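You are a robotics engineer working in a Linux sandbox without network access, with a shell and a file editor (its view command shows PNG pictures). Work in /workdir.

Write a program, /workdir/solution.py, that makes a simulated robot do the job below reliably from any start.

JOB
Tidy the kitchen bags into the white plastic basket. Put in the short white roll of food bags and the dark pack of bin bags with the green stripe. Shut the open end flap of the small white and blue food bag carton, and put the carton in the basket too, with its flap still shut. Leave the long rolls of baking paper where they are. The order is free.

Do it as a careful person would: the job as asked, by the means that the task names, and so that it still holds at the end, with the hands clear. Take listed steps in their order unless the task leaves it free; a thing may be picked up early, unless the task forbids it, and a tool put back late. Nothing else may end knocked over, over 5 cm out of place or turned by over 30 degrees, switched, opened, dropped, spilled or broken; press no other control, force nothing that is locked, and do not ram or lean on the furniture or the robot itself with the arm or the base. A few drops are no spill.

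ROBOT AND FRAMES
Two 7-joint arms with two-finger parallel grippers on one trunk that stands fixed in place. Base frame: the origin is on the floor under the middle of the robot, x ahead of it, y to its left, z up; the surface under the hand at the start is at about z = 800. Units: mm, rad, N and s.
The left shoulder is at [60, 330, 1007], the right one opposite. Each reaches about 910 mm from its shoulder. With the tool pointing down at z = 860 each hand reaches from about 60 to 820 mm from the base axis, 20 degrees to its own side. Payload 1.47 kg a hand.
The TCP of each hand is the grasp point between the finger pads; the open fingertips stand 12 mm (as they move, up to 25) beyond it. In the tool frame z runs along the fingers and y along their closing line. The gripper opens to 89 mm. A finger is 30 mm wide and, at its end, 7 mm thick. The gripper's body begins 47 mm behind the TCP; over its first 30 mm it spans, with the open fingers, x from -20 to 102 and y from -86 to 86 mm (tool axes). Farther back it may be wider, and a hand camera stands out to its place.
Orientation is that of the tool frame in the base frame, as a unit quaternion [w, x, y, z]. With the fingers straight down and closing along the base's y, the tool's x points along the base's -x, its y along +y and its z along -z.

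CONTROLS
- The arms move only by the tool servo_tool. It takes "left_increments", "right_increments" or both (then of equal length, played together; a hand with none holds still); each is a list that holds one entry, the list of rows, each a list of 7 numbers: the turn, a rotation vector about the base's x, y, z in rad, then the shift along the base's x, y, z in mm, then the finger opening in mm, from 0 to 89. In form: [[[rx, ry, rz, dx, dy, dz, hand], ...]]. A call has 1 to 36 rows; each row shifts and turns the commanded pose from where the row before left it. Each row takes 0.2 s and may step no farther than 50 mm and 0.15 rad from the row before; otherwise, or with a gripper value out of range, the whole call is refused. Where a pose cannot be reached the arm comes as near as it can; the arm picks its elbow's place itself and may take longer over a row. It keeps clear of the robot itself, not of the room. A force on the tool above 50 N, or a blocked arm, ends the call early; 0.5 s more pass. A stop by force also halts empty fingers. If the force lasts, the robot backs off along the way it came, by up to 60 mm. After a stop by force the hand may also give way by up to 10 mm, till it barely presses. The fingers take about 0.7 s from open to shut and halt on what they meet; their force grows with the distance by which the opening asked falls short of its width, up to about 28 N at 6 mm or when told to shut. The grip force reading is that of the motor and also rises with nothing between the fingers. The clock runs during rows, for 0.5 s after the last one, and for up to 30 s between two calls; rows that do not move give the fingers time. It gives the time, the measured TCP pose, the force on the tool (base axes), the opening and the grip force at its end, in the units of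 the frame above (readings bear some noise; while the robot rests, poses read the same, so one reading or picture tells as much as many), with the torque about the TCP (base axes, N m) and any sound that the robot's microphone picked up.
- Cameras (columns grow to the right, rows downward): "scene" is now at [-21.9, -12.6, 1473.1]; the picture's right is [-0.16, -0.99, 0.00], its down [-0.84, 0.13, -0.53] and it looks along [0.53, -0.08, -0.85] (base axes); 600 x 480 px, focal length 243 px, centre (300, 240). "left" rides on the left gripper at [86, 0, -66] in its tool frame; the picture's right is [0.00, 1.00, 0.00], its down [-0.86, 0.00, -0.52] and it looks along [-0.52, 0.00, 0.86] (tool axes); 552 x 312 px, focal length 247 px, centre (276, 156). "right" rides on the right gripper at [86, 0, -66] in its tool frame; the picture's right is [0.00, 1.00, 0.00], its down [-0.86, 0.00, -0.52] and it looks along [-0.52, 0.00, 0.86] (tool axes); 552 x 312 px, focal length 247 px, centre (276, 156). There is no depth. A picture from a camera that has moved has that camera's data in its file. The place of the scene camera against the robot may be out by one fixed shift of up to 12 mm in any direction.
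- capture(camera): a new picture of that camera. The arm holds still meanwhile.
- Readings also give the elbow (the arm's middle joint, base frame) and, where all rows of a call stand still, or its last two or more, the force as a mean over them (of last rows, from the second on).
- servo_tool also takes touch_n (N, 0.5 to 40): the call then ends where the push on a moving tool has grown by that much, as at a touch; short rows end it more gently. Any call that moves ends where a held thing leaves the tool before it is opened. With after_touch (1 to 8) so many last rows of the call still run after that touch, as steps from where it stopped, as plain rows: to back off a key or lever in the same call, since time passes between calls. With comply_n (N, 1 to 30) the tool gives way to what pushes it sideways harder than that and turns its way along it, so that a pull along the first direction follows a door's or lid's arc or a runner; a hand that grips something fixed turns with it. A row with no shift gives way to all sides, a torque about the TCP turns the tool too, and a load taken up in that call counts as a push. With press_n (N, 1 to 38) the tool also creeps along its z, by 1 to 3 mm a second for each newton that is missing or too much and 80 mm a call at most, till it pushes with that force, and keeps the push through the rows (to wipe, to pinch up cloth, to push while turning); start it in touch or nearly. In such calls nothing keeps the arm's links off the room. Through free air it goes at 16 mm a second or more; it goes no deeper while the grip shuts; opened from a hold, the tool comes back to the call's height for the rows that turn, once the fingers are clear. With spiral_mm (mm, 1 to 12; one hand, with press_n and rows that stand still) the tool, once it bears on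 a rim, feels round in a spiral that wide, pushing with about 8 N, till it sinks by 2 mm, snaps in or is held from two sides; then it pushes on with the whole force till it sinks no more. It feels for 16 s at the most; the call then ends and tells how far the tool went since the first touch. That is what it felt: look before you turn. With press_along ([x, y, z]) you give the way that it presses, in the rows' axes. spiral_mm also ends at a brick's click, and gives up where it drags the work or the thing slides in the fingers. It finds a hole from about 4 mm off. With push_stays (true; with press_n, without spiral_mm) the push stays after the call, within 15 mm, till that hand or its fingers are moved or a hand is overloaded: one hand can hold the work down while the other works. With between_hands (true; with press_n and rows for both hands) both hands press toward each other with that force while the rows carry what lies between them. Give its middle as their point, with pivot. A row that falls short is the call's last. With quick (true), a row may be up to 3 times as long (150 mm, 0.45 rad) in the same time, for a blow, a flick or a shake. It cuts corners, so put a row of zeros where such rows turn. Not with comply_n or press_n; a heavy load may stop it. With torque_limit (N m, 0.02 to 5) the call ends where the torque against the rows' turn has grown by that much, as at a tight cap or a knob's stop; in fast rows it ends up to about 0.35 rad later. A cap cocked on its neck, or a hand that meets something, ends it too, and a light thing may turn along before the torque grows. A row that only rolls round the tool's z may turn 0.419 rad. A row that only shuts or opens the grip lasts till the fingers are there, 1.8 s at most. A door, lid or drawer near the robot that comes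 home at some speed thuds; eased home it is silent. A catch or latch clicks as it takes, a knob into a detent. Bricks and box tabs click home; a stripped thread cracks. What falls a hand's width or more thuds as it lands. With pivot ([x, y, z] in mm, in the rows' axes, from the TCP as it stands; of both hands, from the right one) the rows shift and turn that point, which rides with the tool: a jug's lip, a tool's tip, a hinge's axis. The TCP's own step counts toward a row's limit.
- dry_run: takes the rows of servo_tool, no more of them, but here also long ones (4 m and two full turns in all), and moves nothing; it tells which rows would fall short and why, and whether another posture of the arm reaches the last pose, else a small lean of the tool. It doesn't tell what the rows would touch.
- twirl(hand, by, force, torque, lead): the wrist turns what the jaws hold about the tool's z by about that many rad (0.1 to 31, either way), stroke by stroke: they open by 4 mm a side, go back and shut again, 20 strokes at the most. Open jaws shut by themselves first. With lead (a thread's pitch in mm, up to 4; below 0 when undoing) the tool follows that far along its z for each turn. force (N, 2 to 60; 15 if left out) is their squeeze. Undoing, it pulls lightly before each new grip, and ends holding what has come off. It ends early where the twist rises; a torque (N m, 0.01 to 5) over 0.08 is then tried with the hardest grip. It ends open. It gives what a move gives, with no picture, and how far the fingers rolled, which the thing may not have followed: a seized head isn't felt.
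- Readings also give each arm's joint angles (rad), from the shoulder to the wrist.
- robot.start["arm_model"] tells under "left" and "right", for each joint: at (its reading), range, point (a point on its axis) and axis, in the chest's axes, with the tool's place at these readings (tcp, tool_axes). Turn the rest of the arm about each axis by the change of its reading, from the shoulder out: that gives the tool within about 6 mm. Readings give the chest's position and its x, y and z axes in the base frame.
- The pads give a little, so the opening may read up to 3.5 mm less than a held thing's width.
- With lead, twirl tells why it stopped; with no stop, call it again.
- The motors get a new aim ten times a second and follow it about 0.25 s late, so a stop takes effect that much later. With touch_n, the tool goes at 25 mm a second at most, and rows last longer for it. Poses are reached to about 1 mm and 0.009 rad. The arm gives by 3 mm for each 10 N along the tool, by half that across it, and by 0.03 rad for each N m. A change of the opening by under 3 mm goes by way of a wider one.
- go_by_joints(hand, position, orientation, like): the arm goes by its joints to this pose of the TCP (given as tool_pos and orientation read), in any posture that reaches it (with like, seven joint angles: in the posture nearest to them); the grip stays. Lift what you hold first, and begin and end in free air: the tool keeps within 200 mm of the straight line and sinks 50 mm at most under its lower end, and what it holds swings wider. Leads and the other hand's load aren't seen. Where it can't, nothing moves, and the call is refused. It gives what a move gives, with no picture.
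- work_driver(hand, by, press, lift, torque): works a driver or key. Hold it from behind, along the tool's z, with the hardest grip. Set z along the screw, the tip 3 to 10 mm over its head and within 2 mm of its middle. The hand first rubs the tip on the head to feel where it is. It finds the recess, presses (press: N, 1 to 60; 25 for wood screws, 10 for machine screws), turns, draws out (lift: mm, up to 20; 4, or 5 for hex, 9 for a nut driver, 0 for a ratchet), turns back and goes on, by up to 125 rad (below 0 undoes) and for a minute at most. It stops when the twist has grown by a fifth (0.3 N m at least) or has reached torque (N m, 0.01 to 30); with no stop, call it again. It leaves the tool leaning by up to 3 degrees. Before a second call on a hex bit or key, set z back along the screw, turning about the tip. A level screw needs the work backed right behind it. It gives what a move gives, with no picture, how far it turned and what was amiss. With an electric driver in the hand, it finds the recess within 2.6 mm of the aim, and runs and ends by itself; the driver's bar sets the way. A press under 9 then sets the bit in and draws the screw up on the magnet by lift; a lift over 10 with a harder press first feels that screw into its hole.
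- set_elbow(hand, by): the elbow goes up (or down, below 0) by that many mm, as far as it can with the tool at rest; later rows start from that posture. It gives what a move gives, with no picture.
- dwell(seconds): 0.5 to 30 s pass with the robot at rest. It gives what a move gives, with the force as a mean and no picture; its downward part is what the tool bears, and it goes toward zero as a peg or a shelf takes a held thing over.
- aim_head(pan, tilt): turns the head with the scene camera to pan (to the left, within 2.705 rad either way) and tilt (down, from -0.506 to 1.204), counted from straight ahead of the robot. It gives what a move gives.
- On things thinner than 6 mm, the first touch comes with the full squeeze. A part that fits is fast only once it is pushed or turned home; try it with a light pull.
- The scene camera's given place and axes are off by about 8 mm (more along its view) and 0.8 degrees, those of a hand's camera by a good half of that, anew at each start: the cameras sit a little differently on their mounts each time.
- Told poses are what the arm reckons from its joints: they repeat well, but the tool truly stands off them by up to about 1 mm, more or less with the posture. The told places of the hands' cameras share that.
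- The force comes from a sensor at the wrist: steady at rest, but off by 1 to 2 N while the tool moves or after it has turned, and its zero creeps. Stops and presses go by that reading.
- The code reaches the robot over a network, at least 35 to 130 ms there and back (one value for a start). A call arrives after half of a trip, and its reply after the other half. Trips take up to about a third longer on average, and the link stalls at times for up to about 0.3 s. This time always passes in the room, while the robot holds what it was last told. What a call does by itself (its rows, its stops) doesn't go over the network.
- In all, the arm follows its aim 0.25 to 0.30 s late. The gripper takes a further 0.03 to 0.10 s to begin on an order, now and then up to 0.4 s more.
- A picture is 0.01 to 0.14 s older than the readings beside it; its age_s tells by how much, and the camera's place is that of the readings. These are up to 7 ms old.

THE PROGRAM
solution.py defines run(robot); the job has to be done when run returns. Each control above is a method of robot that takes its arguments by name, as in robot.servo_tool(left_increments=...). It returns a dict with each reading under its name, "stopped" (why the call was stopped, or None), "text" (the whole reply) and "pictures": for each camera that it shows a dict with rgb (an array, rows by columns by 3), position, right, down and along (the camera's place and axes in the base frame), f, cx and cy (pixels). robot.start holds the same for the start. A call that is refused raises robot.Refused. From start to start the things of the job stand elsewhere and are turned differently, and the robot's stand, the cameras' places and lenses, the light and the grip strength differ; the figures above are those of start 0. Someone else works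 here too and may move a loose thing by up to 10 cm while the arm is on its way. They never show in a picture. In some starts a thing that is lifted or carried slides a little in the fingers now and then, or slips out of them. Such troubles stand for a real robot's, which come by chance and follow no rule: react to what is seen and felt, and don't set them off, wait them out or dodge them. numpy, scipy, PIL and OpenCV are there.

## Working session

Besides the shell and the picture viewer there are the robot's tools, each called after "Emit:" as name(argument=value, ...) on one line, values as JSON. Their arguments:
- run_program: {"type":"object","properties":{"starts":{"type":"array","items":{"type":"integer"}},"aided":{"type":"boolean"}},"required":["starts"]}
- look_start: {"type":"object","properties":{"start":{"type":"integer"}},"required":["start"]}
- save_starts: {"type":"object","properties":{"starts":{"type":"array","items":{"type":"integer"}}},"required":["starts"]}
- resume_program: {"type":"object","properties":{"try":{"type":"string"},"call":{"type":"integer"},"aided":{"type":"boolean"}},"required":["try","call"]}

Start 0 reads:
clock: 0.0
left_tool_pos: [332.2, 207.0, 1179.5]
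left_orientation: [0.001, 0.002, 1.0, 0.002]
left_contact_force: [0.0, 0.0, 0.0]
left_wrist_torque: [0.0, 0.0, 0.0]
left_grip_width: 89.0
left_gripper_force: 0.1
left_joint angles: [1.159, -0.607, -0.433, 1.895, -0.251, 1.803, -2.407]
left_elbow: [28.9, 456.1, 1275.0]
right_tool_pos: [385.5, -71.8, 1173.3]
right_orientation: [0.0, 0.0, 1.0, 0.001]
right_contact_force: [0.0, 0.0, 0.0]
right_wrist_torque: [0.0, 0.0, 0.0]
right_grip_width: 89.0
right_gripper_force: 0.0
right_joint angles: [0.592, -0.152, 0.07, 1.609, 0.012, 1.682, -2.48]
right_elbow: [64.1, -323.0, 1305.0]
chest position: [-0.1, 0.1, 1007.2]
chest axes: [[1.0, -0.0002, 0.0], [0.0002, 1.0, 0.0], [0.0, 0.0, 1.0]]
head pan, tilt: [-0.155, 1.009]
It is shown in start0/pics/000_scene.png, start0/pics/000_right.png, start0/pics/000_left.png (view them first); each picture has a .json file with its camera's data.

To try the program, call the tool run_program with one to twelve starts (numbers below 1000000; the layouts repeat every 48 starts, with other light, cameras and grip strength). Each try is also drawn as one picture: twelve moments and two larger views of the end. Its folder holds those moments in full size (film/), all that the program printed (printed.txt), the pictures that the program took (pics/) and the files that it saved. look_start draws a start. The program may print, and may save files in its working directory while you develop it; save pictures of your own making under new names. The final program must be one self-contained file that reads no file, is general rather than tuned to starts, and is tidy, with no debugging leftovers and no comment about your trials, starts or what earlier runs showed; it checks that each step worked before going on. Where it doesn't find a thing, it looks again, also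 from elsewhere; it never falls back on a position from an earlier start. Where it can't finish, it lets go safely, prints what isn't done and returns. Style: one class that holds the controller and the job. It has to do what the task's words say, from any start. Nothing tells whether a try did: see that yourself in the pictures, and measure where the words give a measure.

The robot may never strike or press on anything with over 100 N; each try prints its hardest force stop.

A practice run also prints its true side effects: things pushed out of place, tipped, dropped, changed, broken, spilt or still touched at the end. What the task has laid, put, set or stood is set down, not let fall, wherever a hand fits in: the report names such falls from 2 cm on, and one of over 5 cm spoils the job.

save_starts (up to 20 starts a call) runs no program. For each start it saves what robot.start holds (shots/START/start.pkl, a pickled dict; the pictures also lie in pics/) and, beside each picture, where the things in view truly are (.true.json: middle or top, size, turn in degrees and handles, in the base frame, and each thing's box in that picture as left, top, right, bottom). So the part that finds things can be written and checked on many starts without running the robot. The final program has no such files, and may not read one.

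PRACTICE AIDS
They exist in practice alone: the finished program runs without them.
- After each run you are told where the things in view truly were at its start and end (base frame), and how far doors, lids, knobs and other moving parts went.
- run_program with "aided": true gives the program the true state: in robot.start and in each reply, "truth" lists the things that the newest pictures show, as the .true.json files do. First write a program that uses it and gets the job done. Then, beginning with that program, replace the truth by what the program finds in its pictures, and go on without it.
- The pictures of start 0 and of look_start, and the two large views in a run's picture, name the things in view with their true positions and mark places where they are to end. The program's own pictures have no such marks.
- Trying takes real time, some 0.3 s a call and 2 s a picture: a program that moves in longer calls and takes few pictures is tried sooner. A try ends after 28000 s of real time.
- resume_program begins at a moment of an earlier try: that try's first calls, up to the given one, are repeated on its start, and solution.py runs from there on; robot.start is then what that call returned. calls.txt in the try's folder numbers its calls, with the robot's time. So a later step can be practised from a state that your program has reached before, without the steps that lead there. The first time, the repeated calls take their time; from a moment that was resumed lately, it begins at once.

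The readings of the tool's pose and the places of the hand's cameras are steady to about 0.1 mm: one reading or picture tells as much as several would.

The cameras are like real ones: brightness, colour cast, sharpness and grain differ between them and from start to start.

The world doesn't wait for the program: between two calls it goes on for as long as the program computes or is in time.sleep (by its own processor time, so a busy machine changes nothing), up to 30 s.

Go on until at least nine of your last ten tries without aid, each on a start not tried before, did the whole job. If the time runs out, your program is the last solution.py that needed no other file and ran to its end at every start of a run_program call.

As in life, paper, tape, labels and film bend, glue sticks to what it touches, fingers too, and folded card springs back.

```bash
cd /workdir; ls -laR . | head -50; cat start0/pics/*.json; nproc; free -g; python3 -V; pip list 2>/dev/null | head -80
```

```text
.:
total 16
drwxr-xr-x  4 agent agent 4096 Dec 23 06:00 .
drwxr-xr-x 22 root  root  4096 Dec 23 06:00 ..
drwxr-xr-x  2 agent agent 4096 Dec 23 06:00 pics
drwxr-xr-x  3 agent agent 4096 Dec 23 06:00 start0

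./pics:
total 8
drwxr-xr-x 2 agent agent 4096 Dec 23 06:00 .
drwxr-xr-x 4 agent agent 4096 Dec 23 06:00 ..

./start0:
total 12
drwxr-xr-x 3 agent agent 4096 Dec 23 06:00 .
drwxr-xr-x 4 agent agent 4096 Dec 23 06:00 ..
drwxr-xr-x 2 agent agent 4096 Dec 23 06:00 pics

./start0/pics:
total 792
drwxr-xr-x 2 agent agent   4096 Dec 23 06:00 .
drwxr-xr-x 3 agent agent   4096 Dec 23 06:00 ..
-rw-r--r-- 1 agent agent    193 Jan  1  1970 000_left.json
-rw-r--r-- 1 agent agent 215932 Jan  1  1970 000_left.png
-rw-r--r-- 1 agent agent    193 Jan  1  1970 000_right.json
-rw-r--r-- 1 agent agent 218049 Jan  1  1970 000_right.png
-rw-r--r-- 1 agent agent    197 Jan  1  1970 000_scene.json
-rw-r--r-- 1 agent agent 350777 Jan  1  1970 000_scene.png
{"position": [245.5, 207.1, 1245.7], "right": [0.0026, 1.0, 0.0018], "down": [0.8546, -0.0032, 0.5191], "along": [0.5192, 0.0002, -0.8546], "f": 247.4, "cx": 276.0, "cy": 156.0, "age_s": 0.054}{"position": [299.0, -72.7, 1240.1], "right": [0.0001, 1.0, -0.0005], "down": [0.8554, 0.0001, 0.5179], "along": [0.5179, -0.0006, -0.8554], "f": 247.4, "cx": 276.0, "cy": 156.0, "age_s": 0.05}{"position": [-21.9, -12.6, 1473.1], "right": [-0.1556, -0.9878, 0.0], "down": [-0.8361, 0.1317, -0.5326], "along": [0.5261, -0.0829, -0.8464], "f": 242.9, "cx": 300.0, "cy": 240.0, "age_s": 0.032}2
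               total        used        free      shared  buff/cache   available
Mem:               3           0           3           0           0           3
Swap:              0           0           0
Python 3.13.15
```

View /workdir/start0/pics/000_scene.png

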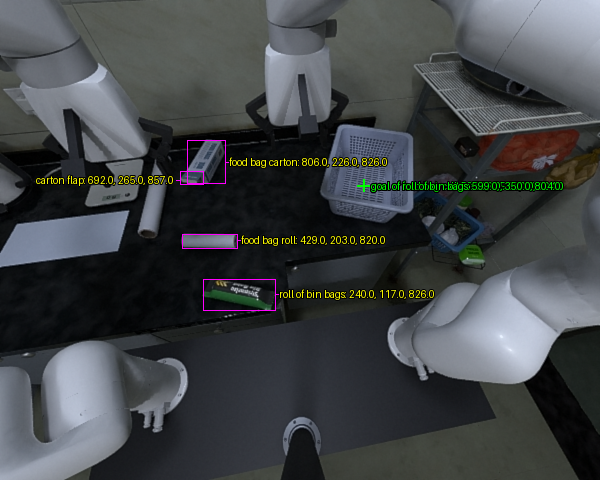

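View /workdir/start0/pics/000_right.png

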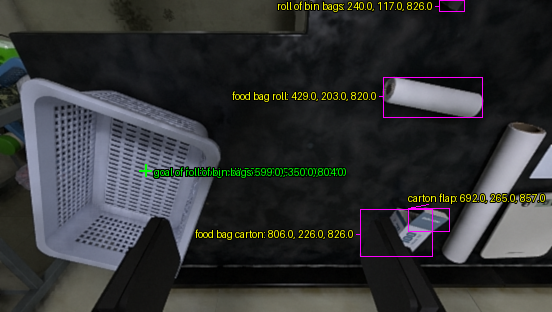

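View /workdir/start0/pics/000_left.png

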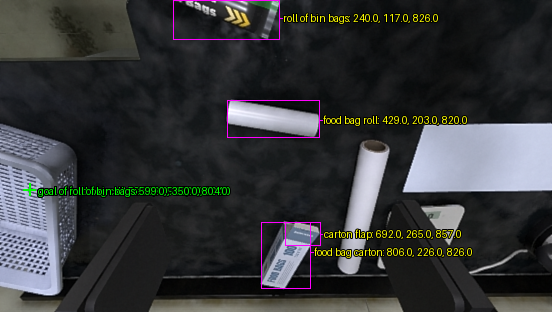

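Emit:
save_starts(starts=[0,1,2,3,4,5,6,7,8,9,10,11,12,13,14,15,16,17,18,19])

```text
shots/0: start.pkl, pics/000_scene.true.json, pics/000_right.true.json, pics/000_left.true.json
shots/1: start.pkl, pics/000_scene.true.json, pics/000_right.true.json, pics/000_left.true.json
shots/2: start.pkl, pics/000_scene.true.json, pics/000_right.true.json, pics/000_left.true.json
shots/3: start.pkl, pics/000_scene.true.json, pics/000_right.true.json, pics/000_left.true.json
shots/4: start.pkl, pics/000_scene.true.json, pics/000_right.true.json, pics/000_left.true.json
shots/5: start.pkl, pics/000_scene.true.json, pics/000_right.true.json, pics/000_left.true.json
shots/6: start.pkl, pics/000_scene.true.json, pics/000_right.true.json, pics/000_left.true.json
shots/7: start.pkl, pics/000_scene.true.json, pics/000_right.true.json, pics/000_left.true.json
shots/8: start.pkl, pics/000_scene.true.json, pics/000_right.true.json, pics/000_left.true.json
shots/9: start.pkl, pics/000_scene.true.json, pics/000_right.true.json, pics/000_left.true.json
shots/10: start.pkl, pics/000_scene.true.json, pics/000_right.true.json, pics/000_left.true.json
shots/11: start.pkl, pics/000_scene.true.json, pics/000_right.true.json, pics/000_left.true.json
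shots/12: start.pkl, pics/000_scene.true.json, pics/000_right.true.json, pics/000_left.true.json
shots/13: start.pkl, pics/000_scene.true.json, pics/000_right.true.json, pics/000_left.true.json
shots/14: start.pkl, pics/000_scene.true.json, pics/000_right.true.json, pics/000_left.true.json
shots/15: start.pkl, pics/000_scene.true.json, pics/000_right.true.json, pics/000_left.true.json
shots/16: start.pkl, pics/000_scene.true.json, pics/000_right.true.json, pics/000_left.true.json
shots/17: start.pkl, pics/000_scene.true.json, pics/000_right.true.json, pics/000_left.true.json
shots/18: start.pkl, pics/000_scene.true.json, pics/000_right.true.json, pics/000_left.true.json
shots/19: start.pkl, pics/000_scene.true.json, pics/000_right.true.json, pics/000_left.true.json
```

Emit:
look_start(start=1)

```text
clock: 0.0
left_tool_pos: [364.2, 143.4, 1171.5]
left_orientation: [0.0, 0.0, 1.0, 0.0]
left_contact_force: [0.0, 0.0, 0.0]
left_wrist_torque: [0.0, 0.0, 0.0]
left_grip_width: 88.8
left_gripper_force: 0.1
left_joint angles: [1.183, -0.4, -0.457, 1.792, -0.175, 1.71, -2.409]
left_elbow: [55.1, 404.1, 1295.1]
right_tool_pos: [359.4, -155.1, 1107.0]
right_orientation: [0.0, -0.001, 1.0, 0.0]
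right_contact_force: [0.0, 0.0, 0.0]
right_wrist_torque: [0.0, 0.0, 0.0]
right_grip_width: 88.8
right_gripper_force: 0.2
right_joint angles: [1.0, -0.469, -0.349, 2.056, -0.155, 1.532, -2.45]
right_elbow: [27.0, -413.9, 1290.9]
chest position: [-0.1, -0.2, 1007.1]
chest axes: [[1.0, -0.0002, 0.0], [0.0002, 1.0, 0.0], [0.0, 0.0, 1.0]]
head pan, tilt: [0.169, 0.668]
pictures: runs/002_start1/pics/000_scene.png, runs/002_start1/pics/000_right.png, runs/002_start1/pics/000_left.png
```

```bash
cd /workdir; ls shots/0 shots/0/pics; cat shots/0/pics/000_scene.true.json; echo; cat shots/1/pics/000_scene.true.json; python3 -c "
import pickle
d=pickle.load(open('shots/0/start.pkl','rb'))
for k,v in d.items():
    if k!='pictures': print(k, repr(v)[:2500])
print({k:{a:(b if a!='rgb' else b.shape) for a,b in v.items()} for k,v in d['pictures'].items()})
"; python3 -c "import cv2,scipy,numpy,PIL;print(cv2.__version__,scipy.__version__,numpy.__version__,PIL.__version__)"; python3 -c "import matplotlib"; which gcc g++
```

```text
shots/0:
pics
start.pkl

shots/0/pics:
000_left.json
000_left.png
000_left.true.json
000_right.json
000_right.png
000_right.true.json
000_scene.json
000_scene.png
000_scene.true.json
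{"time_s": 0.0, "things": [{"name": "food bag roll", "centre": [429.0, 203.0, 820.0], "size": [158.0, 40.0, 40.0], "yaw": -101.0, "tilt": 0, "foot_top_z": [800.0, 840.0], "box": [182, 234, 237, 248]}, {"name": "white basket", "top": [599.0, -350.0, 804.0], "size": [300.0, 190.0], "yaw": 157.0}, {"name": "carton flap", "centre": [692.0, 265.0, 857.0], "handles": [[675.0, 271.0, 861.0]], "moves": "turns", "axis": [0.32, 0.95, 0.0], "pivot": [718.0, 256.0, 853.0], "now": 99.2, "shut_open": [0.0, 170.0], "box": [180, 171, 203, 184]}, {"name": "food bag carton", "centre": [806.0, 226.0, 826.0], "size": [184.0, 64.0, 53.0], "yaw": 161.0, "tilt": 0, "foot_top_z": [800.0, 853.0], "box": [187, 140, 225, 183]}, {"name": "roll of bin bags", "centre": [240.0, 117.0, 826.0], "size": [190.0, 50.0, 53.0], "yaw": 69.0, "tilt": 2, "foot_top_z": [799.0, 854.0], "box": [203, 279, 275, 310]}]}
{"time_s": 0.0, "things": [{"name": "food bag roll", "centre": [521.0, 11.0, 820.0], "size": [158.0, 40.0, 40.0], "yaw": 180.0, "tilt": 0, "foot_top_z": [800.0, 840.0], "box": [314, 281, 331, 327]}, {"name": "white basket", "top": [746.0, -354.0, 804.0], "size": [300.0, 190.0], "yaw": 2.0}, {"name": "carton flap", "centre": [704.0, 273.0, 857.0], "handles": [[695.0, 288.0, 861.0]], "moves": "turns", "axis": [0.85, 0.52, 0.0], "pivot": [719.0, 249.0, 853.0], "now": 99.2, "shut_open": [0.0, 170.0], "box": [254, 244, 271, 257]}, {"name": "food bag carton", "centre": [767.0, 170.0, 826.0], "size": [184.0, 64.0, 53.0], "yaw": 121.0, "tilt": 0, "foot_top_z": [800.0, 853.0], "box": [266, 234, 314, 263]}, {"name": "roll of bin bags", "centre": [428.0, 326.0, 826.0], "size": [190.0, 50.0, 53.0], "yaw": 115.0, "tilt": 2, "foot_top_z": [799.0, 854.0], "box": [190, 299, 253, 326]}]}stopped None
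text 'clock: 0.0\nleft_tool_pos: [332.2, 207.0, 1179.5]\nleft_orientation: [0.001, 0.002, 1.0, 0.002]\nleft_contact_force: [0.0, 0.0, 0.0]\nleft_wrist_torque: [0.0, 0.0, 0.0]\nleft_grip_width: 89.0\nleft_gripper_force: 0.1\nleft_joint angles: [1.159, -0.607, -0.433, 1.895, -0.251, 1.803, -2.407]\nleft_elbow: [28.9, 456.1, 1275.0]\nright_tool_pos: [385.5, -71.8, 1173.3]\nright_orientation: [0.0, 0.0, 1.0, 0.001]\nright_contact_force: [0.0, 0.0, 0.0]\nright_wrist_torque: [0.0, 0.0, 0.0]\nright_grip_width: 89.0\nright_gripper_force: 0.0\nright_joint angles: [0.592, -0.152, 0.07, 1.609, 0.012, 1.682, -2.48]\nright_elbow: [64.1, -323.0, 1305.0]\nchest position: [-0.1, 0.1, 1007.2]\nchest axes: [[1.0, -0.0002, 0.0], [0.0002, 1.0, 0.0], [0.0, 0.0, 1.0]]\nhead pan, tilt: [-0.155, 1.009]'
clock 0.0
left_tool_pos [332.2, 207.0, 1179.5]
left_orientation [0.001, 0.002, 1.0, 0.002]
left_contact_force [0.0, 0.0, 0.0]
left_wrist_torque [0.0, 0.0, 0.0]
left_grip_width 89.0
left_gripper_force 0.1
left_joint angles [1.159, -0.607, -0.433, 1.895, -0.251, 1.803, -2.407]
left_elbow [28.9, 456.1, 1275.0]
right_tool_pos [385.5, -71.8, 1173.3]
right_orientation [0.0, 0.0, 1.0, 0.001]
right_contact_force [0.0, 0.0, 0.0]
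right_wrist_torque [0.0, 0.0, 0.0]
right_grip_width 89.0
right_gripper_force 0.0
right_joint angles [0.592, -0.152, 0.07, 1.609, 0.012, 1.682, -2.48]
right_elbow [64.1, -323.0, 1305.0]
chest position [-0.1, 0.1, 1007.2]
chest axes [[1.0, -0.0002, 0.0], [0.0002, 1.0, 0.0], [0.0, 0.0, 1.0]]
head pan, tilt [-0.155, 1.009]
arm_model {'left': {'at': [1.1596, -0.60737, -0.43249, 1.89578, -0.25203, 1.80275, -2.40646], 'range': [[-3.05433, 3.05433], [-2.02458, 2.05949], [-3.05433, 3.05433], [-0.05236, 3.15905], [-3.05433, 3.05433], [-1.65806, 3.10669], [-3.05433, 3.05433]], 'point': [[60.0, 330.0, 0.0], [60.0, 330.0, 0.0], [-6.8, 483.3, 240.6], [29.0, 456.2, 267.8], [275.5, 257.2, 419.3], [275.5, 257.2, 419.3], [331.8, 206.4, 322.2]], 'axis': [[0.0, 0.0, -1.0], [0.9166, 0.3997, 0.0], [0.2281, -0.5231, -0.8212], [0.6947, 0.6784, -0.2392], [-0.7193, 0.656, -0.2288], [0.6732, 0.7395, 0.0037], [-0.0017, -0.0035, 1.0]], 'slides': [False, False, False, False, False, False, False], 'tcp': [332.1, 206.9, 172.4], 'tool_axes': [[-1.0, 0.0033, -0.0017], [0.0033, 1.0, 0.0035], [0.0017, 0.0035, -1.0]]}, 'right': {'at': [0.59149, -0.15184, 0.06929, 1.60937, 0.01134, 1.68302, -2.47994], 'range': [[-3.05433, 3.05433], [-2.02458, 2.05949], [-3.05433, 3.05433], [-0.05236, 3.15905], [-3.05433, 3.05433], [-1.65806, 3.10669], [-3.05433, 3.05433]], 'point': [[60.0, -330.0, 0.0], [60.0, -330.0, 0.0], [23.2, -354.7, 289.6], [64.2, -322.8, 297.6], [325.4, -118.6, 413.1], [325.4, -118.6, 413.1], [385.4, -71.8, 316.2]], 'axis': [[0.0, 0.0, 1.0], [-0.5575, 0.8301, 0.0], [-0.1255, -0.0843, 0.9885], [-0.613, 0.7901, -0.0105], [0.7843, 0.61, 0.1127], [-0.614, 0.7893, 0.0009], [0.0, 0.0011, -1.0]], 'slides': [False, False, False, False, False, False, False], 'tcp': [385.4, -71.7, 166.4], 'tool_axes': [[-1.0, 0.0006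, 0.0], [0.0006, 1.0, 0.0011], [0.0, 0.0011, -1.0]]}}
{'scene': {'position': array([ -21.9,  -12.6, 1473.1]), 'right': array([-0.1556, -0.9878,  0.    ]), 'down': array([-0.8361,  0.1317, -0.5326]), 'along': array([ 0.5261, -0.0829, -0.8464]), 'f': 242.9, 'cx': 300.0, 'cy': 240.0, 'age_s': 0.032, 'rgb': (480, 600, 3)}, 'right': {'position': array([ 299. ,  -72.7, 1240.1]), 'right': array([ 1.e-04,  1.e+00, -5.e-04]), 'down': array([8.554e-01, 1.000e-04, 5.179e-01]), 'along': array([ 5.179e-01, -6.000e-04, -8.554e-01]), 'f': 247.4, 'cx': 276.0, 'cy': 156.0, 'age_s': 0.05, 'rgb': (312, 552, 3)}, 'left': {'position': array([ 245.5,  207.1, 1245.7]), 'right': array([0.0026, 1.    , 0.0018]), 'down': array([ 0.8546, -0.0032,  0.5191]), 'along': array([ 5.192e-01,  2.000e-04, -8.546e-01]), 'f': 247.4, 'cx': 276.0, 'cy': 156.0, 'age_s': 0.054, 'rgb': (312, 552, 3)}}
4.12.0 1.16.1 2.3.5 12.3.0Traceback (most recent call last):
  File "<string>", line 1, in <module>
    import matplotlib
ModuleNotFoundError: No module named 'matplotlib'
which: no gcc in (/usr/local/sbin:/usr/local/bin:/usr/sbin:/usr/bin:/sbin:/bin)
which: no g++ in (/usr/local/sbin:/usr/local/bin:/usr/sbin:/usr/bin:/sbin:/bin)
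```

Emit:
save_starts(starts=[20,21,22,23,24,25,26,27,28,29,30,31,32,33,34,35,36,37,38,39])

```text
shots/20: start.pkl, pics/000_scene.true.json, pics/000_right.true.json, pics/000_left.true.json
shots/21: start.pkl, pics/000_scene.true.json, pics/000_right.true.json, pics/000_left.true.json
shots/22: start.pkl, pics/000_scene.true.json, pics/000_right.true.json, pics/000_left.true.json
shots/23: start.pkl, pics/000_scene.true.json, pics/000_right.true.json, pics/000_left.true.json
shots/24: start.pkl, pics/000_scene.true.json, pics/000_right.true.json, pics/000_left.true.json
shots/25: start.pkl, pics/000_scene.true.json, pics/000_right.true.json, pics/000_left.true.json
shots/26: start.pkl, pics/000_scene.true.json, pics/000_right.true.json, pics/000_left.true.json
shots/27: start.pkl, pics/000_scene.true.json, pics/000_right.true.json, pics/000_left.true.json
shots/28: start.pkl, pics/000_scene.true.json, pics/000_right.true.json, pics/000_left.true.json
shots/29: start.pkl, pics/000_scene.true.json, pics/000_right.true.json, pics/000_left.true.json
shots/30: start.pkl, pics/000_scene.true.json, pics/000_right.true.json, pics/000_left.true.json
shots/31: start.pkl, pics/000_scene.true.json, pics/000_right.true.json, pics/000_left.true.json
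shots/32: start.pkl, pics/000_scene.true.json, pics/000_right.true.json, pics/000_left.true.json
shots/33: start.pkl, pics/000_scene.true.json, pics/000_right.true.json, pics/000_left.true.json
shots/34: start.pkl, pics/000_scene.true.json, pics/000_right.true.json, pics/000_left.true.json
shots/35: start.pkl, pics/000_scene.true.json, pics/000_right.true.json, pics/000_left.true.json
shots/36: start.pkl, pics/000_scene.true.json, pics/000_right.true.json, pics/000_left.true.json
shots/37: start.pkl, pics/000_scene.true.json, pics/000_right.true.json, pics/000_left.true.json
shots/38: start.pkl, pics/000_scene.true.json, pics/000_right.true.json, pics/000_left.true.json
shots/39: start.pkl, pics/000_scene.true.json, pics/000_right.true.json, pics/000_left.true.json
```

Emit:
save_starts(starts=[40,41,42,43,44,45,46,47])

```text
shots/40: start.pkl, pics/000_scene.true.json, pics/000_right.true.json, pics/000_left.true.json
shots/41: start.pkl, pics/000_scene.true.json, pics/000_right.true.json, pics/000_left.true.json
shots/42: start.pkl, pics/000_scene.true.json, pics/000_right.true.json, pics/000_left.true.json
shots/43: start.pkl, pics/000_scene.true.json, pics/000_right.true.json, pics/000_left.true.json
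shots/44: start.pkl, pics/000_scene.true.json, pics/000_right.true.json, pics/000_left.true.json
shots/45: start.pkl, pics/000_scene.true.json, pics/000_right.true.json, pics/000_left.true.json
shots/46: start.pkl, pics/000_scene.true.json, pics/000_right.true.json, pics/000_left.true.json
shots/47: start.pkl, pics/000_scene.true.json, pics/000_right.true.json, pics/000_left.true.json
```

```bash
cd /workdir; mkdir -p dev; cat > dev/tab.py <<'E'
import json,pickle,glob,numpy as np
def truth(s):
    T={}
    for c in ('scene','left','right'):
        for t in json.load(open(f'/workdir/shots/{s}/pics/000_{c}.true.json'))['things']:
            T.setdefault(t['name'],t)
    return T
if __name__=='__main__':
  for s in range(48):
    T=truth(s); d=pickle.load(open(f'/workdir/shots/{s}/start.pkl','rb'))
    o=f'{s:2d} '
    for n in ('food bag roll','roll of bin bags','food bag carton','white basket'):
        t=T.get(n)
        if t is None: o+=' | none'; continue
        c=t.get('centre',t.get('top'))
        o+=' | %4d %4d %4d y%4d'%(*c,t['yaw'])
    f=T.get('carton flap')
    if f: o+=' | flap %.0f'%f['now']
    print(o, set(T)-{'food bag roll','roll of bin bags','food bag carton','white basket','carton flap'} or '', d['head pan, tilt'])
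  for n in ('food bag roll','roll of bin bags','food bag carton','white basket'):
    print(n,set(tuple(truth(s)[n]['size']) for s in range(48) if n in truth(s)))
E
python3 dev/tab.py
python3 - <<'E'
import cv2,numpy as np
for k in range(2):
    ims=[cv2.imread(f'/workdir/shots/{s}/pics/000_scene.png') for s in range(k*9,k*9+9)]
    cv2.imwrite(f'/workdir/dev/m{k}.png',np.vstack([np.hstack(ims[i*3:i*3+3]) for i in range(3)]))
E
```

```text
 0  |  429  203  820 y-101 |  240  117  826 y  69 |  806  226  826 y 161 |  599 -350  804 y 157 | flap 99  [-0.155, 1.009]
 1  |  521   11  820 y 180 |  428  326  826 y 115 |  767  170  826 y 121 |  746 -354  804 y   2 | flap 99  [0.169, 0.668]
 2  |  423  -22  820 y  58 |  312  202  826 y  33 |  569   22  826 y -88 |  522 -380  804 y-178 | flap 99 {'front dust tab'} [-0.061, 1.03]
 3  |  550   97  820 y -94 |  269  362  826 y 176 |  690   38  826 y  69 |  541 -262  804 y-170 | flap 99 {'unwrapped baking paper roll'} [0.241, 1.025]
 4  |  504   89  820 y -92 |  318  169  826 y  89 |  716  -23  826 y -43 |  649 -407  804 y  -7 | flap 99  [-0.166, 0.913]
 5  |  520   -7  820 y  28 |  381  117  826 y -91 |  761  -11  826 y 157 |  586 -424  804 y  97 | flap 99 {'unwrapped baking paper roll', 'rear dust tab'} [-0.269, 0.86]
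 6  |  456   38  820 y  10 |  339  260  826 y 170 |  802   94  826 y-149 |  680 -335  804 y-165 | flap 99 {'unwrapped baking paper roll'} [-0.089, 0.85]
 7  |  489   28  820 y  84 |  421  350  826 y  67 |  865  -34  826 y-135 |  630 -408  804 y-125 | flap 99  [-0.143, 0.976]
 8  |  534  -28  820 y  95 |  339  155  826 y 177 |  704   30  826 y-102 |  717 -359  804 y -68 | flap 99  [-0.127, 0.986]
 9  |  623   41  820 y 124 |  361  174  826 y  79 |  830   77  826 y-175 |  539 -302  804 y 101 | flap 99  [-0.103, 1.0]
10  |  397  468  820 y -76 |  250  492  826 y  49 |  715  482  826 y -20 |  624  156  804 y -14 | flap 99  [0.686, 0.829]
11  |  318   15  820 y  74 |  325  234  826 y 167 |  677  115  826 y 173 |  557 -405  804 y  16 | flap 99 {'rear dust tab'} [-0.206, 0.901]
12  |  469   91  820 y-174 |  276  396  826 y -33 |  856  109  826 y-104 |  599 -316  804 y 158 | flap 99  [0.108, 0.902]
13  |  395   93  820 y  72 |  546  270  826 y  26 |  679   53  826 y 124 |  666 -328  804 y-117 | flap 99 {'rear dust tab'} [-0.077, 0.963]
14  |  501  -28  820 y -48 |  310   34  826 y-128 |  704   -5  826 y  69 |  685 -397  804 y -96 | flap 99  [-0.119, 1.002]
15  |  469  -38  820 y  54 |  282   22  826 y -30 |  706  -81  826 y  -3 |  519 -420  804 y 174 | flap 99  [-0.454, 0.937]
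16  |  349  189  820 y -91 |  297  397  826 y   0 |  703  228  826 y -43 |  742 -392  804 y   5 | flap 99 {'top drawer', 'unwrapped baking paper roll'} [0.042, 1.026]
17  |  431  -14  820 y -12 |  284   89  826 y -98 |  696  213  826 y 165 | none | flap 99 {'rear dust tab'} [0.122, 0.826]
18  |  447 -378  820 y-102 |  425 -105  826 y -62 |  598 -647  826 y-166 | none | flap 99 {'front dust tab'} [-0.768, 0.915]
19  |  331  136  820 y   6 |  338  354  826 y  24 |  694  129  826 y-162 |  496 -282  804 y-156 | flap 99 {'front dust tab'} [0.059, 0.946]
20  |  415   96  820 y  71 |  294  452  826 y  35 |  806   98  826 y 149 |  667 -314  804 y-128 | flap 99  [0.145, 0.934]
21  |  479   59  820 y-116 |  385  358  826 y 177 |  750  195  826 y -61 |  523 -359  804 y-138 | flap 99  [-0.066, 0.808]
22  |  430   41  820 y -65 |  355  312  826 y  60 |  655   74  826 y   2 |  517 -317  804 y 108 | flap 99  [0.028, 0.768]
23  |  445  -23  820 y -82 |  219  288  826 y  83 |  816   87  826 y 110 |  571 -297  804 y 176 | flap 100 {'unwrapped baking paper roll'} [0.094, 0.85]
24  |  637   57  820 y 165 |  440   69  826 y 178 |  711  225  826 y 109 |  778 -398  804 y 102 | flap 99  [-0.103, 0.869]
25  |  523  124  820 y 175 |  330  117  826 y-122 |  764  -64  826 y -23 |  719 -410  804 y  36 | flap 99  [-0.215, 0.829]
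26  |  448  152  820 y  21 |  274  287  826 y-156 |  698  107  826 y 119 |  580 -312  804 y-159 | flap 99 {'rear dust tab'} [-0.009, 0.951]
27  |  574   83  820 y  94 |  258  266  826 y -54 |  736   28  826 y  -5 |  510 -340  804 y 170 | flap 99  [-0.098, 0.881]
28  |  535  100  820 y-145 |  374  130  826 y  82 |  856  153  826 y  75 |  565 -391  804 y-173 | flap 99  [-0.103, 0.923]
29  |  507  117  820 y-103 |  324  150  826 y -63 |  670  143  826 y -38 |  643 -323  804 y 160 | flap 99  [-0.023, 0.906]
30  |  587   56  820 y-161 |  474  203  826 y  -4 |  684  261  826 y -24 |  546 -257  804 y-112 | flap 99  [-0.099, 0.984]
31  |  450   74  820 y   0 |  378  341  826 y 112 |  764  193  826 y  67 |  743 -233  804 y   0 | flap 99 {'unwrapped baking paper roll'} [0.243, 0.782]
32  |  374   97  820 y-165 |  287  305  826 y   7 |  556   25  826 y -94 |  646 -359  804 y 145 | flap 99 {'front dust tab'} [-0.096, 0.976]
33  |  372   46  820 y   2 |  320  296  826 y 102 |  760  106  826 y -62 |  786 -329  804 y -81 | flap 99 {'unwrapped baking paper roll'} [0.077, 0.833]
34  |  503   48  820 y-132 |  322  126  826 y  52 |  758  133  826 y  45 |  531 -391  804 y-116 | flap 99  [-0.155, 0.801]
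35  |  283   84  820 y -17 |  335  240  826 y -10 |  709    7  826 y -89 |  615 -312  804 y-171 | flap 99  [-0.089, 0.874]
36  |  612   84  820 y -40 |  359  212  826 y  87 |  837  178  826 y  77 |  504 -337  804 y -20 | flap 100 {'unwrapped baking paper roll'} [-0.208, 0.915]
37  |  564  161  820 y-177 |  233  166  826 y 100 |  735   31  826 y 142 |  513 -333  804 y  27 | flap 99 {'rear dust tab'} [-0.241, 1.002]
38  |  437   70  820 y -56 |  276  362  826 y 146 |  709   60  826 y 165 |  652 -349  804 y-167 | flap 99 {'rear dust tab'} [0.007, 0.862]
39  |  486  -85  820 y -12 |  329  322  826 y  -5 |  688  -33  826 y 169 |  606 -388  804 y  90 | flap 99 {'unwrapped baking paper roll', 'rear dust tab'} [0.014, 0.899]
40  |  450  -23  820 y -24 |  403  177  826 y  85 |  787  144  826 y-144 | none | flap 99 {'front dust tab'} [0.244, 0.817]
41  |  475 -281  820 y 173 |  340 -149  826 y  25 |  756 -469  826 y 113 |  120 -585  857 y  45 | flap 99  [-0.916, 0.805]
42  |  398   20  820 y -98 |  381  303  826 y -63 |  609   59  826 y -11 |  540 -264  804 y -10 | flap 99  [0.182, 0.707]
43  |  636   79  820 y  79 |  304  404  826 y -22 |  811  287  826 y 109 |  525 -335  804 y  95 | flap 100  [0.093, 0.867]
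44  |  407   73  820 y -31 |  320  218  826 y   4 |  857  207  826 y-115 |  714 -308  804 y  93 | flap 99  [-0.063, 0.834]
45  |  500 -191  820 y   0 |  438   -4  826 y  68 |  650  -11  826 y 161 |  726 -442  804 y-172 | flap 99 {'rear dust tab'} [-0.178, 0.714]
46  |  581  177  820 y 137 |  524  308  826 y   4 |  813  128  826 y-173 |  599 -298  804 y  70 | flap 99 {'front dust tab'} [-0.068, 0.668]
47  |  473  192  820 y-128 |  353  408  826 y 159 |  759  128  826 y-133 |  754 -384  804 y -23 | flap 99 {'front dust tab'} [0.04, 0.86]
food bag roll {(158.0, 40.0, 40.0)}
roll of bin bags {(190.0, 50.0, 53.0)}
food bag carton {(184.0, 64.0, 53.0)}
white basket {(300.0, 190.0), (385.0, 275.0, 115.0)}
```

View /workdir/dev/m0.png

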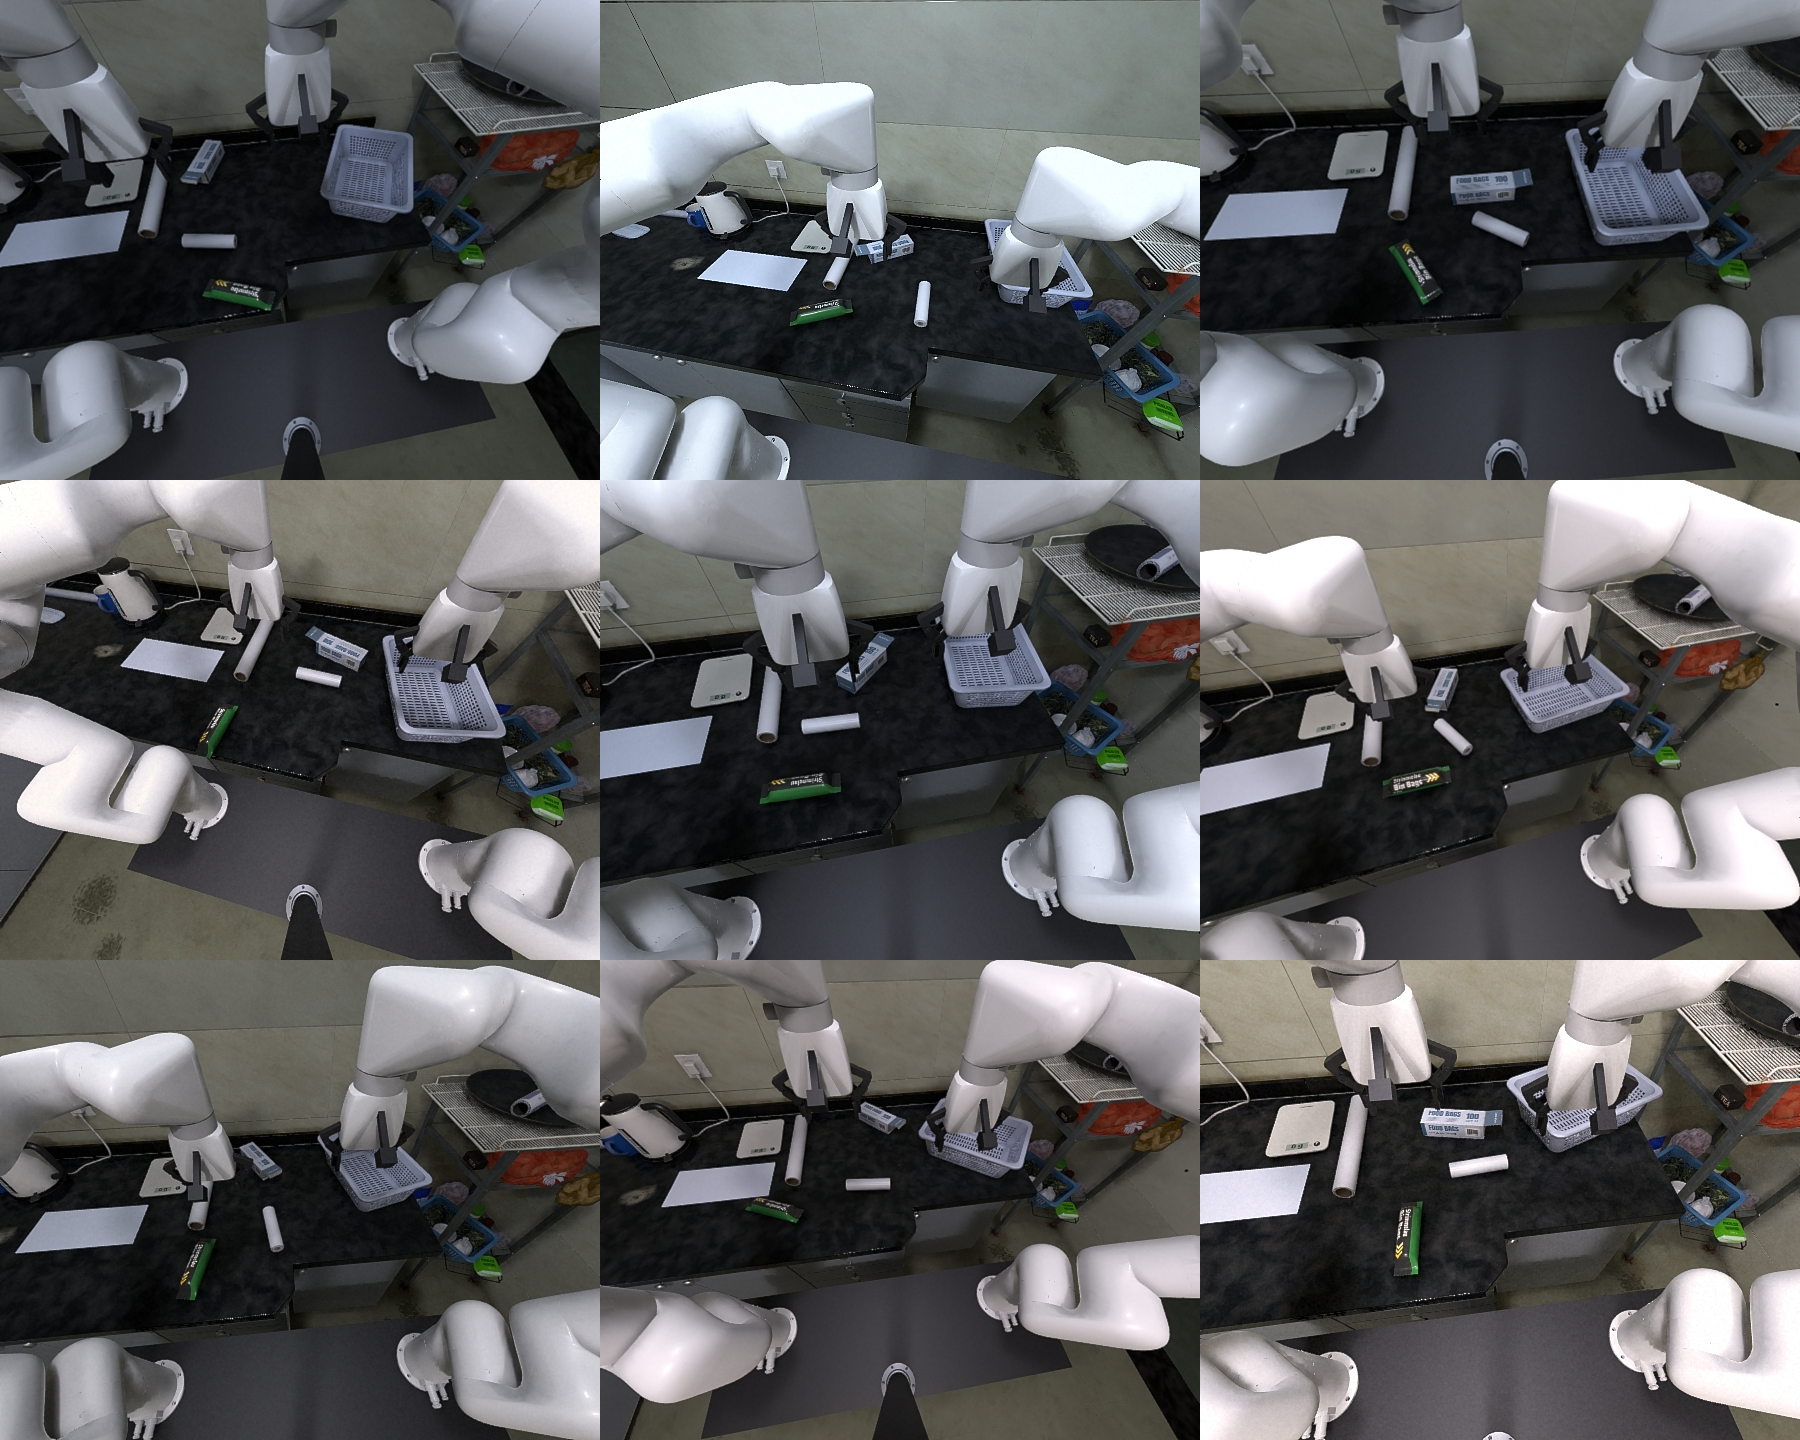

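```bash
cd /workdir; python3 - <<'E'
import cv2,numpy as np,sys
sys.path.insert(0,'dev')
from tab import truth
ims=[cv2.imread(f'/workdir/shots/{s}/pics/000_scene.png') for s in (8,10,16,17,18,40,41,45,47)]
cv2.imwrite(f'/workdir/dev/m1.png',np.vstack([np.hstack(ims[i*3:i*3+3]) for i in range(3)]))
for s in (2,3,5,16,41,18):
    print(s)
    for k,v in truth(s).items(): print('  ',v)
E
```

```text
2
   {'name': 'food bag roll', 'centre': [423.0, -22.0, 820.0], 'size': [158.0, 40.0, 40.0], 'yaw': 58.0, 'tilt': 0, 'foot_top_z': [800.0, 840.0], 'box': [272, 211, 329, 247]}
   {'name': 'white basket', 'top': [522.0, -380.0, 804.0], 'size': [300.0, 190.0], 'yaw': -178.0}
   {'name': 'carton flap', 'centre': [574.0, -99.0, 857.0], 'handles': [[575.0, -117.0, 861.0]], 'moves': 'turns', 'axis': [-1.0, -0.04, 0.0], 'pivot': [573.0, -71.0, 853.0], 'now': 99.2, 'shut_open': [0.0, 170.0], 'box': [312, 169, 333, 187]}
   {'name': 'food bag carton', 'centre': [569.0, 22.0, 826.0], 'size': [184.0, 64.0, 53.0], 'yaw': -88.0, 'tilt': 0, 'foot_top_z': [800.0, 853.0], 'box': [251, 172, 315, 204]}
   {'name': 'roll of bin bags', 'centre': [312.0, 202.0, 826.0], 'size': [190.0, 50.0, 53.0], 'yaw': 33.0, 'tilt': 2, 'foot_top_z': [799.0, 854.0], 'box': [189, 239, 242, 304]}
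   {'name': 'front dust tab', 'centre': [552.0, -70.0, 827.0], 'handles': [[560.0, -71.0, 826.0]], 'moves': 'turns', 'axis': [0.0, 0.0, -1.0], 'pivot': [541.0, -71.0, 826.0], 'now': 0.0, 'shut_open': [0.0, 150.0]}
3
   {'name': 'food bag roll', 'centre': [550.0, 97.0, 820.0], 'size': [158.0, 40.0, 40.0], 'yaw': -94.0, 'tilt': 0, 'foot_top_z': [800.0, 840.0], 'box': [296, 187, 342, 208]}
   {'name': 'white basket', 'top': [541.0, -262.0, 804.0], 'size': [300.0, 190.0], 'yaw': -170.0}
   {'name': 'carton flap', 'centre': [733.0, 151.0, 857.0], 'handles': [[739.0, 168.0, 861.0]], 'moves': 'turns', 'axis': [0.93, -0.36, 0.0], 'pivot': [723.0, 125.0, 853.0], 'now': 99.2, 'shut_open': [0.0, 170.0], 'box': [306, 146, 325, 162]}
   {'name': 'food bag carton', 'centre': [690.0, 38.0, 826.0], 'size': [184.0, 64.0, 53.0], 'yaw': 69.0, 'tilt': 0, 'foot_top_z': [800.0, 853.0], 'box': [316, 153, 368, 192]}
   {'name': 'roll of bin bags', 'centre': [269.0, 362.0, 826.0], 'size': [190.0, 50.0, 53.0], 'yaw': 176.0, 'tilt': 2, 'foot_top_z': [799.0, 854.0], 'box': [194, 223, 238, 278]}
   {'name': 'unwrapped baking paper roll', 'centre': [665.0, 368.0, 825.0], 'size': [360.0, 51.0, 51.0], 'yaw': 0.0, 'tilt': 0, 'foot_top_z': [800.0, 851.0], 'box': [234, 139, 275, 202]}
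5
   {'name': 'food bag roll', 'centre': [520.0, -7.0, 820.0], 'size': [158.0, 40.0, 40.0], 'yaw': 28.0, 'tilt': 0, 'foot_top_z': [800.0, 840.0], 'box': [234, 239, 272, 275]}
   {'name': 'white basket', 'top': [586.0, -424.0, 804.0], 'size': [300.0, 190.0], 'yaw': 97.0}
   {'name': 'carton flap', 'centre': [650.0, 37.0, 857.0], 'handles': [[633.0, 44.0, 861.0]], 'moves': 'turns', 'axis': [0.39, 0.92, 0.0], 'pivot': [676.0, 26.0, 853.0], 'now': 99.2, 'shut_open': [0.0, 170.0], 'box': [225, 219, 244, 232]}
   {'name': 'food bag carton', 'centre': [761.0, -11.0, 826.0], 'size': [184.0, 64.0, 53.0], 'yaw': 157.0, 'tilt': 0, 'foot_top_z': [800.0, 853.0], 'box': [228, 188, 259, 230]}
   {'name': 'roll of bin bags', 'centre': [381.0, 117.0, 826.0], 'size': [190.0, 50.0, 53.0], 'yaw': -91.0, 'tilt': 2, 'foot_top_z': [799.0, 854.0], 'box': [183, 286, 251, 318]}
   {'name': 'rear dust tab', 'centre': [669.0, 5.0, 827.0], 'handles': [[671.0, 13.0, 826.0]], 'moves': 'turns', 'axis': [0.0, 0.0, 1.0], 'pivot': [664.0, -4.0, 826.0], 'now': 0.0, 'shut_open': [0.0, 150.0]}
   {'name': 'unwrapped baking paper roll', 'centre': [665.0, 248.0, 825.0], 'size': [360.0, 51.0, 51.0], 'yaw': 0.0, 'tilt': 0, 'foot_top_z': [800.0, 851.0], 'box': [161, 222, 182, 286]}
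16
   {'name': 'food bag roll', 'centre': [349.0, 189.0, 820.0], 'size': [158.0, 40.0, 40.0], 'yaw': -91.0, 'tilt': 0, 'foot_top_z': [800.0, 840.0], 'box': [211, 238, 269, 255]}
   {'name': 'white basket', 'top': [742.0, -392.0, 804.0], 'size': [300.0, 190.0], 'yaw': 5.0}
   {'name': 'carton flap', 'centre': [792.0, 146.0, 857.0], 'handles': [[805.0, 134.0, 861.0]], 'moves': 'turns', 'axis': [-0.68, -0.73, 0.0], 'pivot': [771.0, 165.0, 853.0], 'now': 99.2, 'shut_open': [0.0, 170.0], 'box': [258, 130, 279, 146]}
   {'name': 'food bag carton', 'centre': [703.0, 228.0, 826.0], 'size': [184.0, 64.0, 53.0], 'yaw': -43.0, 'tilt': 0, 'foot_top_z': [800.0, 853.0], 'box': [216, 138, 270, 183]}
   {'name': 'roll of bin bags', 'centre': [297.0, 397.0, 826.0], 'size': [190.0, 50.0, 53.0], 'yaw': 0.0, 'tilt': 2, 'foot_top_z': [799.0, 854.0], 'box': [141, 231, 181, 293]}
   {'name': 'unwrapped baking paper roll', 'centre': [665.0, 370.0, 825.0], 'size': [360.0, 51.0, 51.0], 'yaw': 0.0, 'tilt': 0, 'foot_top_z': [800.0, 851.0], 'box': [181, 139, 220, 212]}
   {'name': 'top drawer', 'centre': [512.0, 245.0, 675.0], 'handles': [[223.0, 245.0, 692.0]], 'moves': 'slides', 'axis': [-1.0, 0.0, 0.0], 'now': 0.0, 'shut_open': [0.0, 595.0]}
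41
   {'name': 'food bag roll', 'centre': [475.0, -281.0, 820.0], 'size': [158.0, 40.0, 40.0], 'yaw': 173.0, 'tilt': 0, 'foot_top_z': [800.0, 840.0], 'box': [191, 256, 229, 295]}
   {'name': 'carton flap', 'centre': [709.0, -357.0, 857.0], 'handles': [[702.0, -341.0, 861.0]], 'moves': 'turns', 'axis': [0.92, 0.39, 0.0], 'pivot': [720.0, -383.0, 853.0], 'now': 99.2, 'shut_open': [0.0, 170.0], 'box': [171, 217, 194, 230]}
   {'name': 'food bag carton', 'centre': [756.0, -469.0, 826.0], 'size': [184.0, 64.0, 53.0], 'yaw': 113.0, 'tilt': 0, 'foot_top_z': [800.0, 853.0], 'box': [180, 189, 221, 230]}
   {'name': 'roll of bin bags', 'centre': [340.0, -149.0, 826.0], 'size': [190.0, 50.0, 53.0], 'yaw': 25.0, 'tilt': 2, 'foot_top_z': [799.0, 854.0], 'box': [166, 315, 239, 348]}
   {'name': 'white basket', 'centre': [120.0, -585.0, 857.0], 'size': [385.0, 275.0, 115.0], 'yaw': 45.0, 'tilt': 0, 'foot_top_z': [800.0, 915.0], 'box': [291, 222, 437, 297]}
18
   {'name': 'food bag roll', 'centre': [447.0, -378.0, 820.0], 'size': [158.0, 40.0, 40.0], 'yaw': -102.0, 'tilt': 0, 'foot_top_z': [800.0, 840.0], 'box': [234, 209, 286, 241]}
   {'name': 'carton flap', 'centre': [480.0, -675.0, 857.0], 'handles': [[463.0, -679.0, 861.0]], 'moves': 'turns', 'axis': [-0.23, 0.97, 0.0], 'pivot': [507.0, -669.0, 853.0], 'now': 99.2, 'shut_open': [0.0, 170.0], 'box': [310, 163, 330, 178]}
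   {'name': 'food bag carton', 'centre': [598.0, -647.0, 826.0], 'size': [184.0, 64.0, 53.0], 'yaw': -166.0, 'tilt': 0, 'foot_top_z': [800.0, 853.0], 'box': [267, 147, 318, 184]}
   {'name': 'roll of bin bags', 'centre': [425.0, -105.0, 826.0], 'size': [190.0, 50.0, 53.0], 'yaw': -62.0, 'tilt': 2, 'foot_top_z': [799.0, 854.0], 'box': [154, 251, 211, 318]}
   {'name': 'front dust tab', 'centre': [504.0, -648.0, 827.0], 'handles': [[505.0, -656.0, 826.0]], 'moves': 'turns', 'axis': [0.0, 0.0, -1.0], 'pivot': [501.0, -638.0, 826.0], 'now': 0.0, 'shut_open': [0.0, 150.0]}
```

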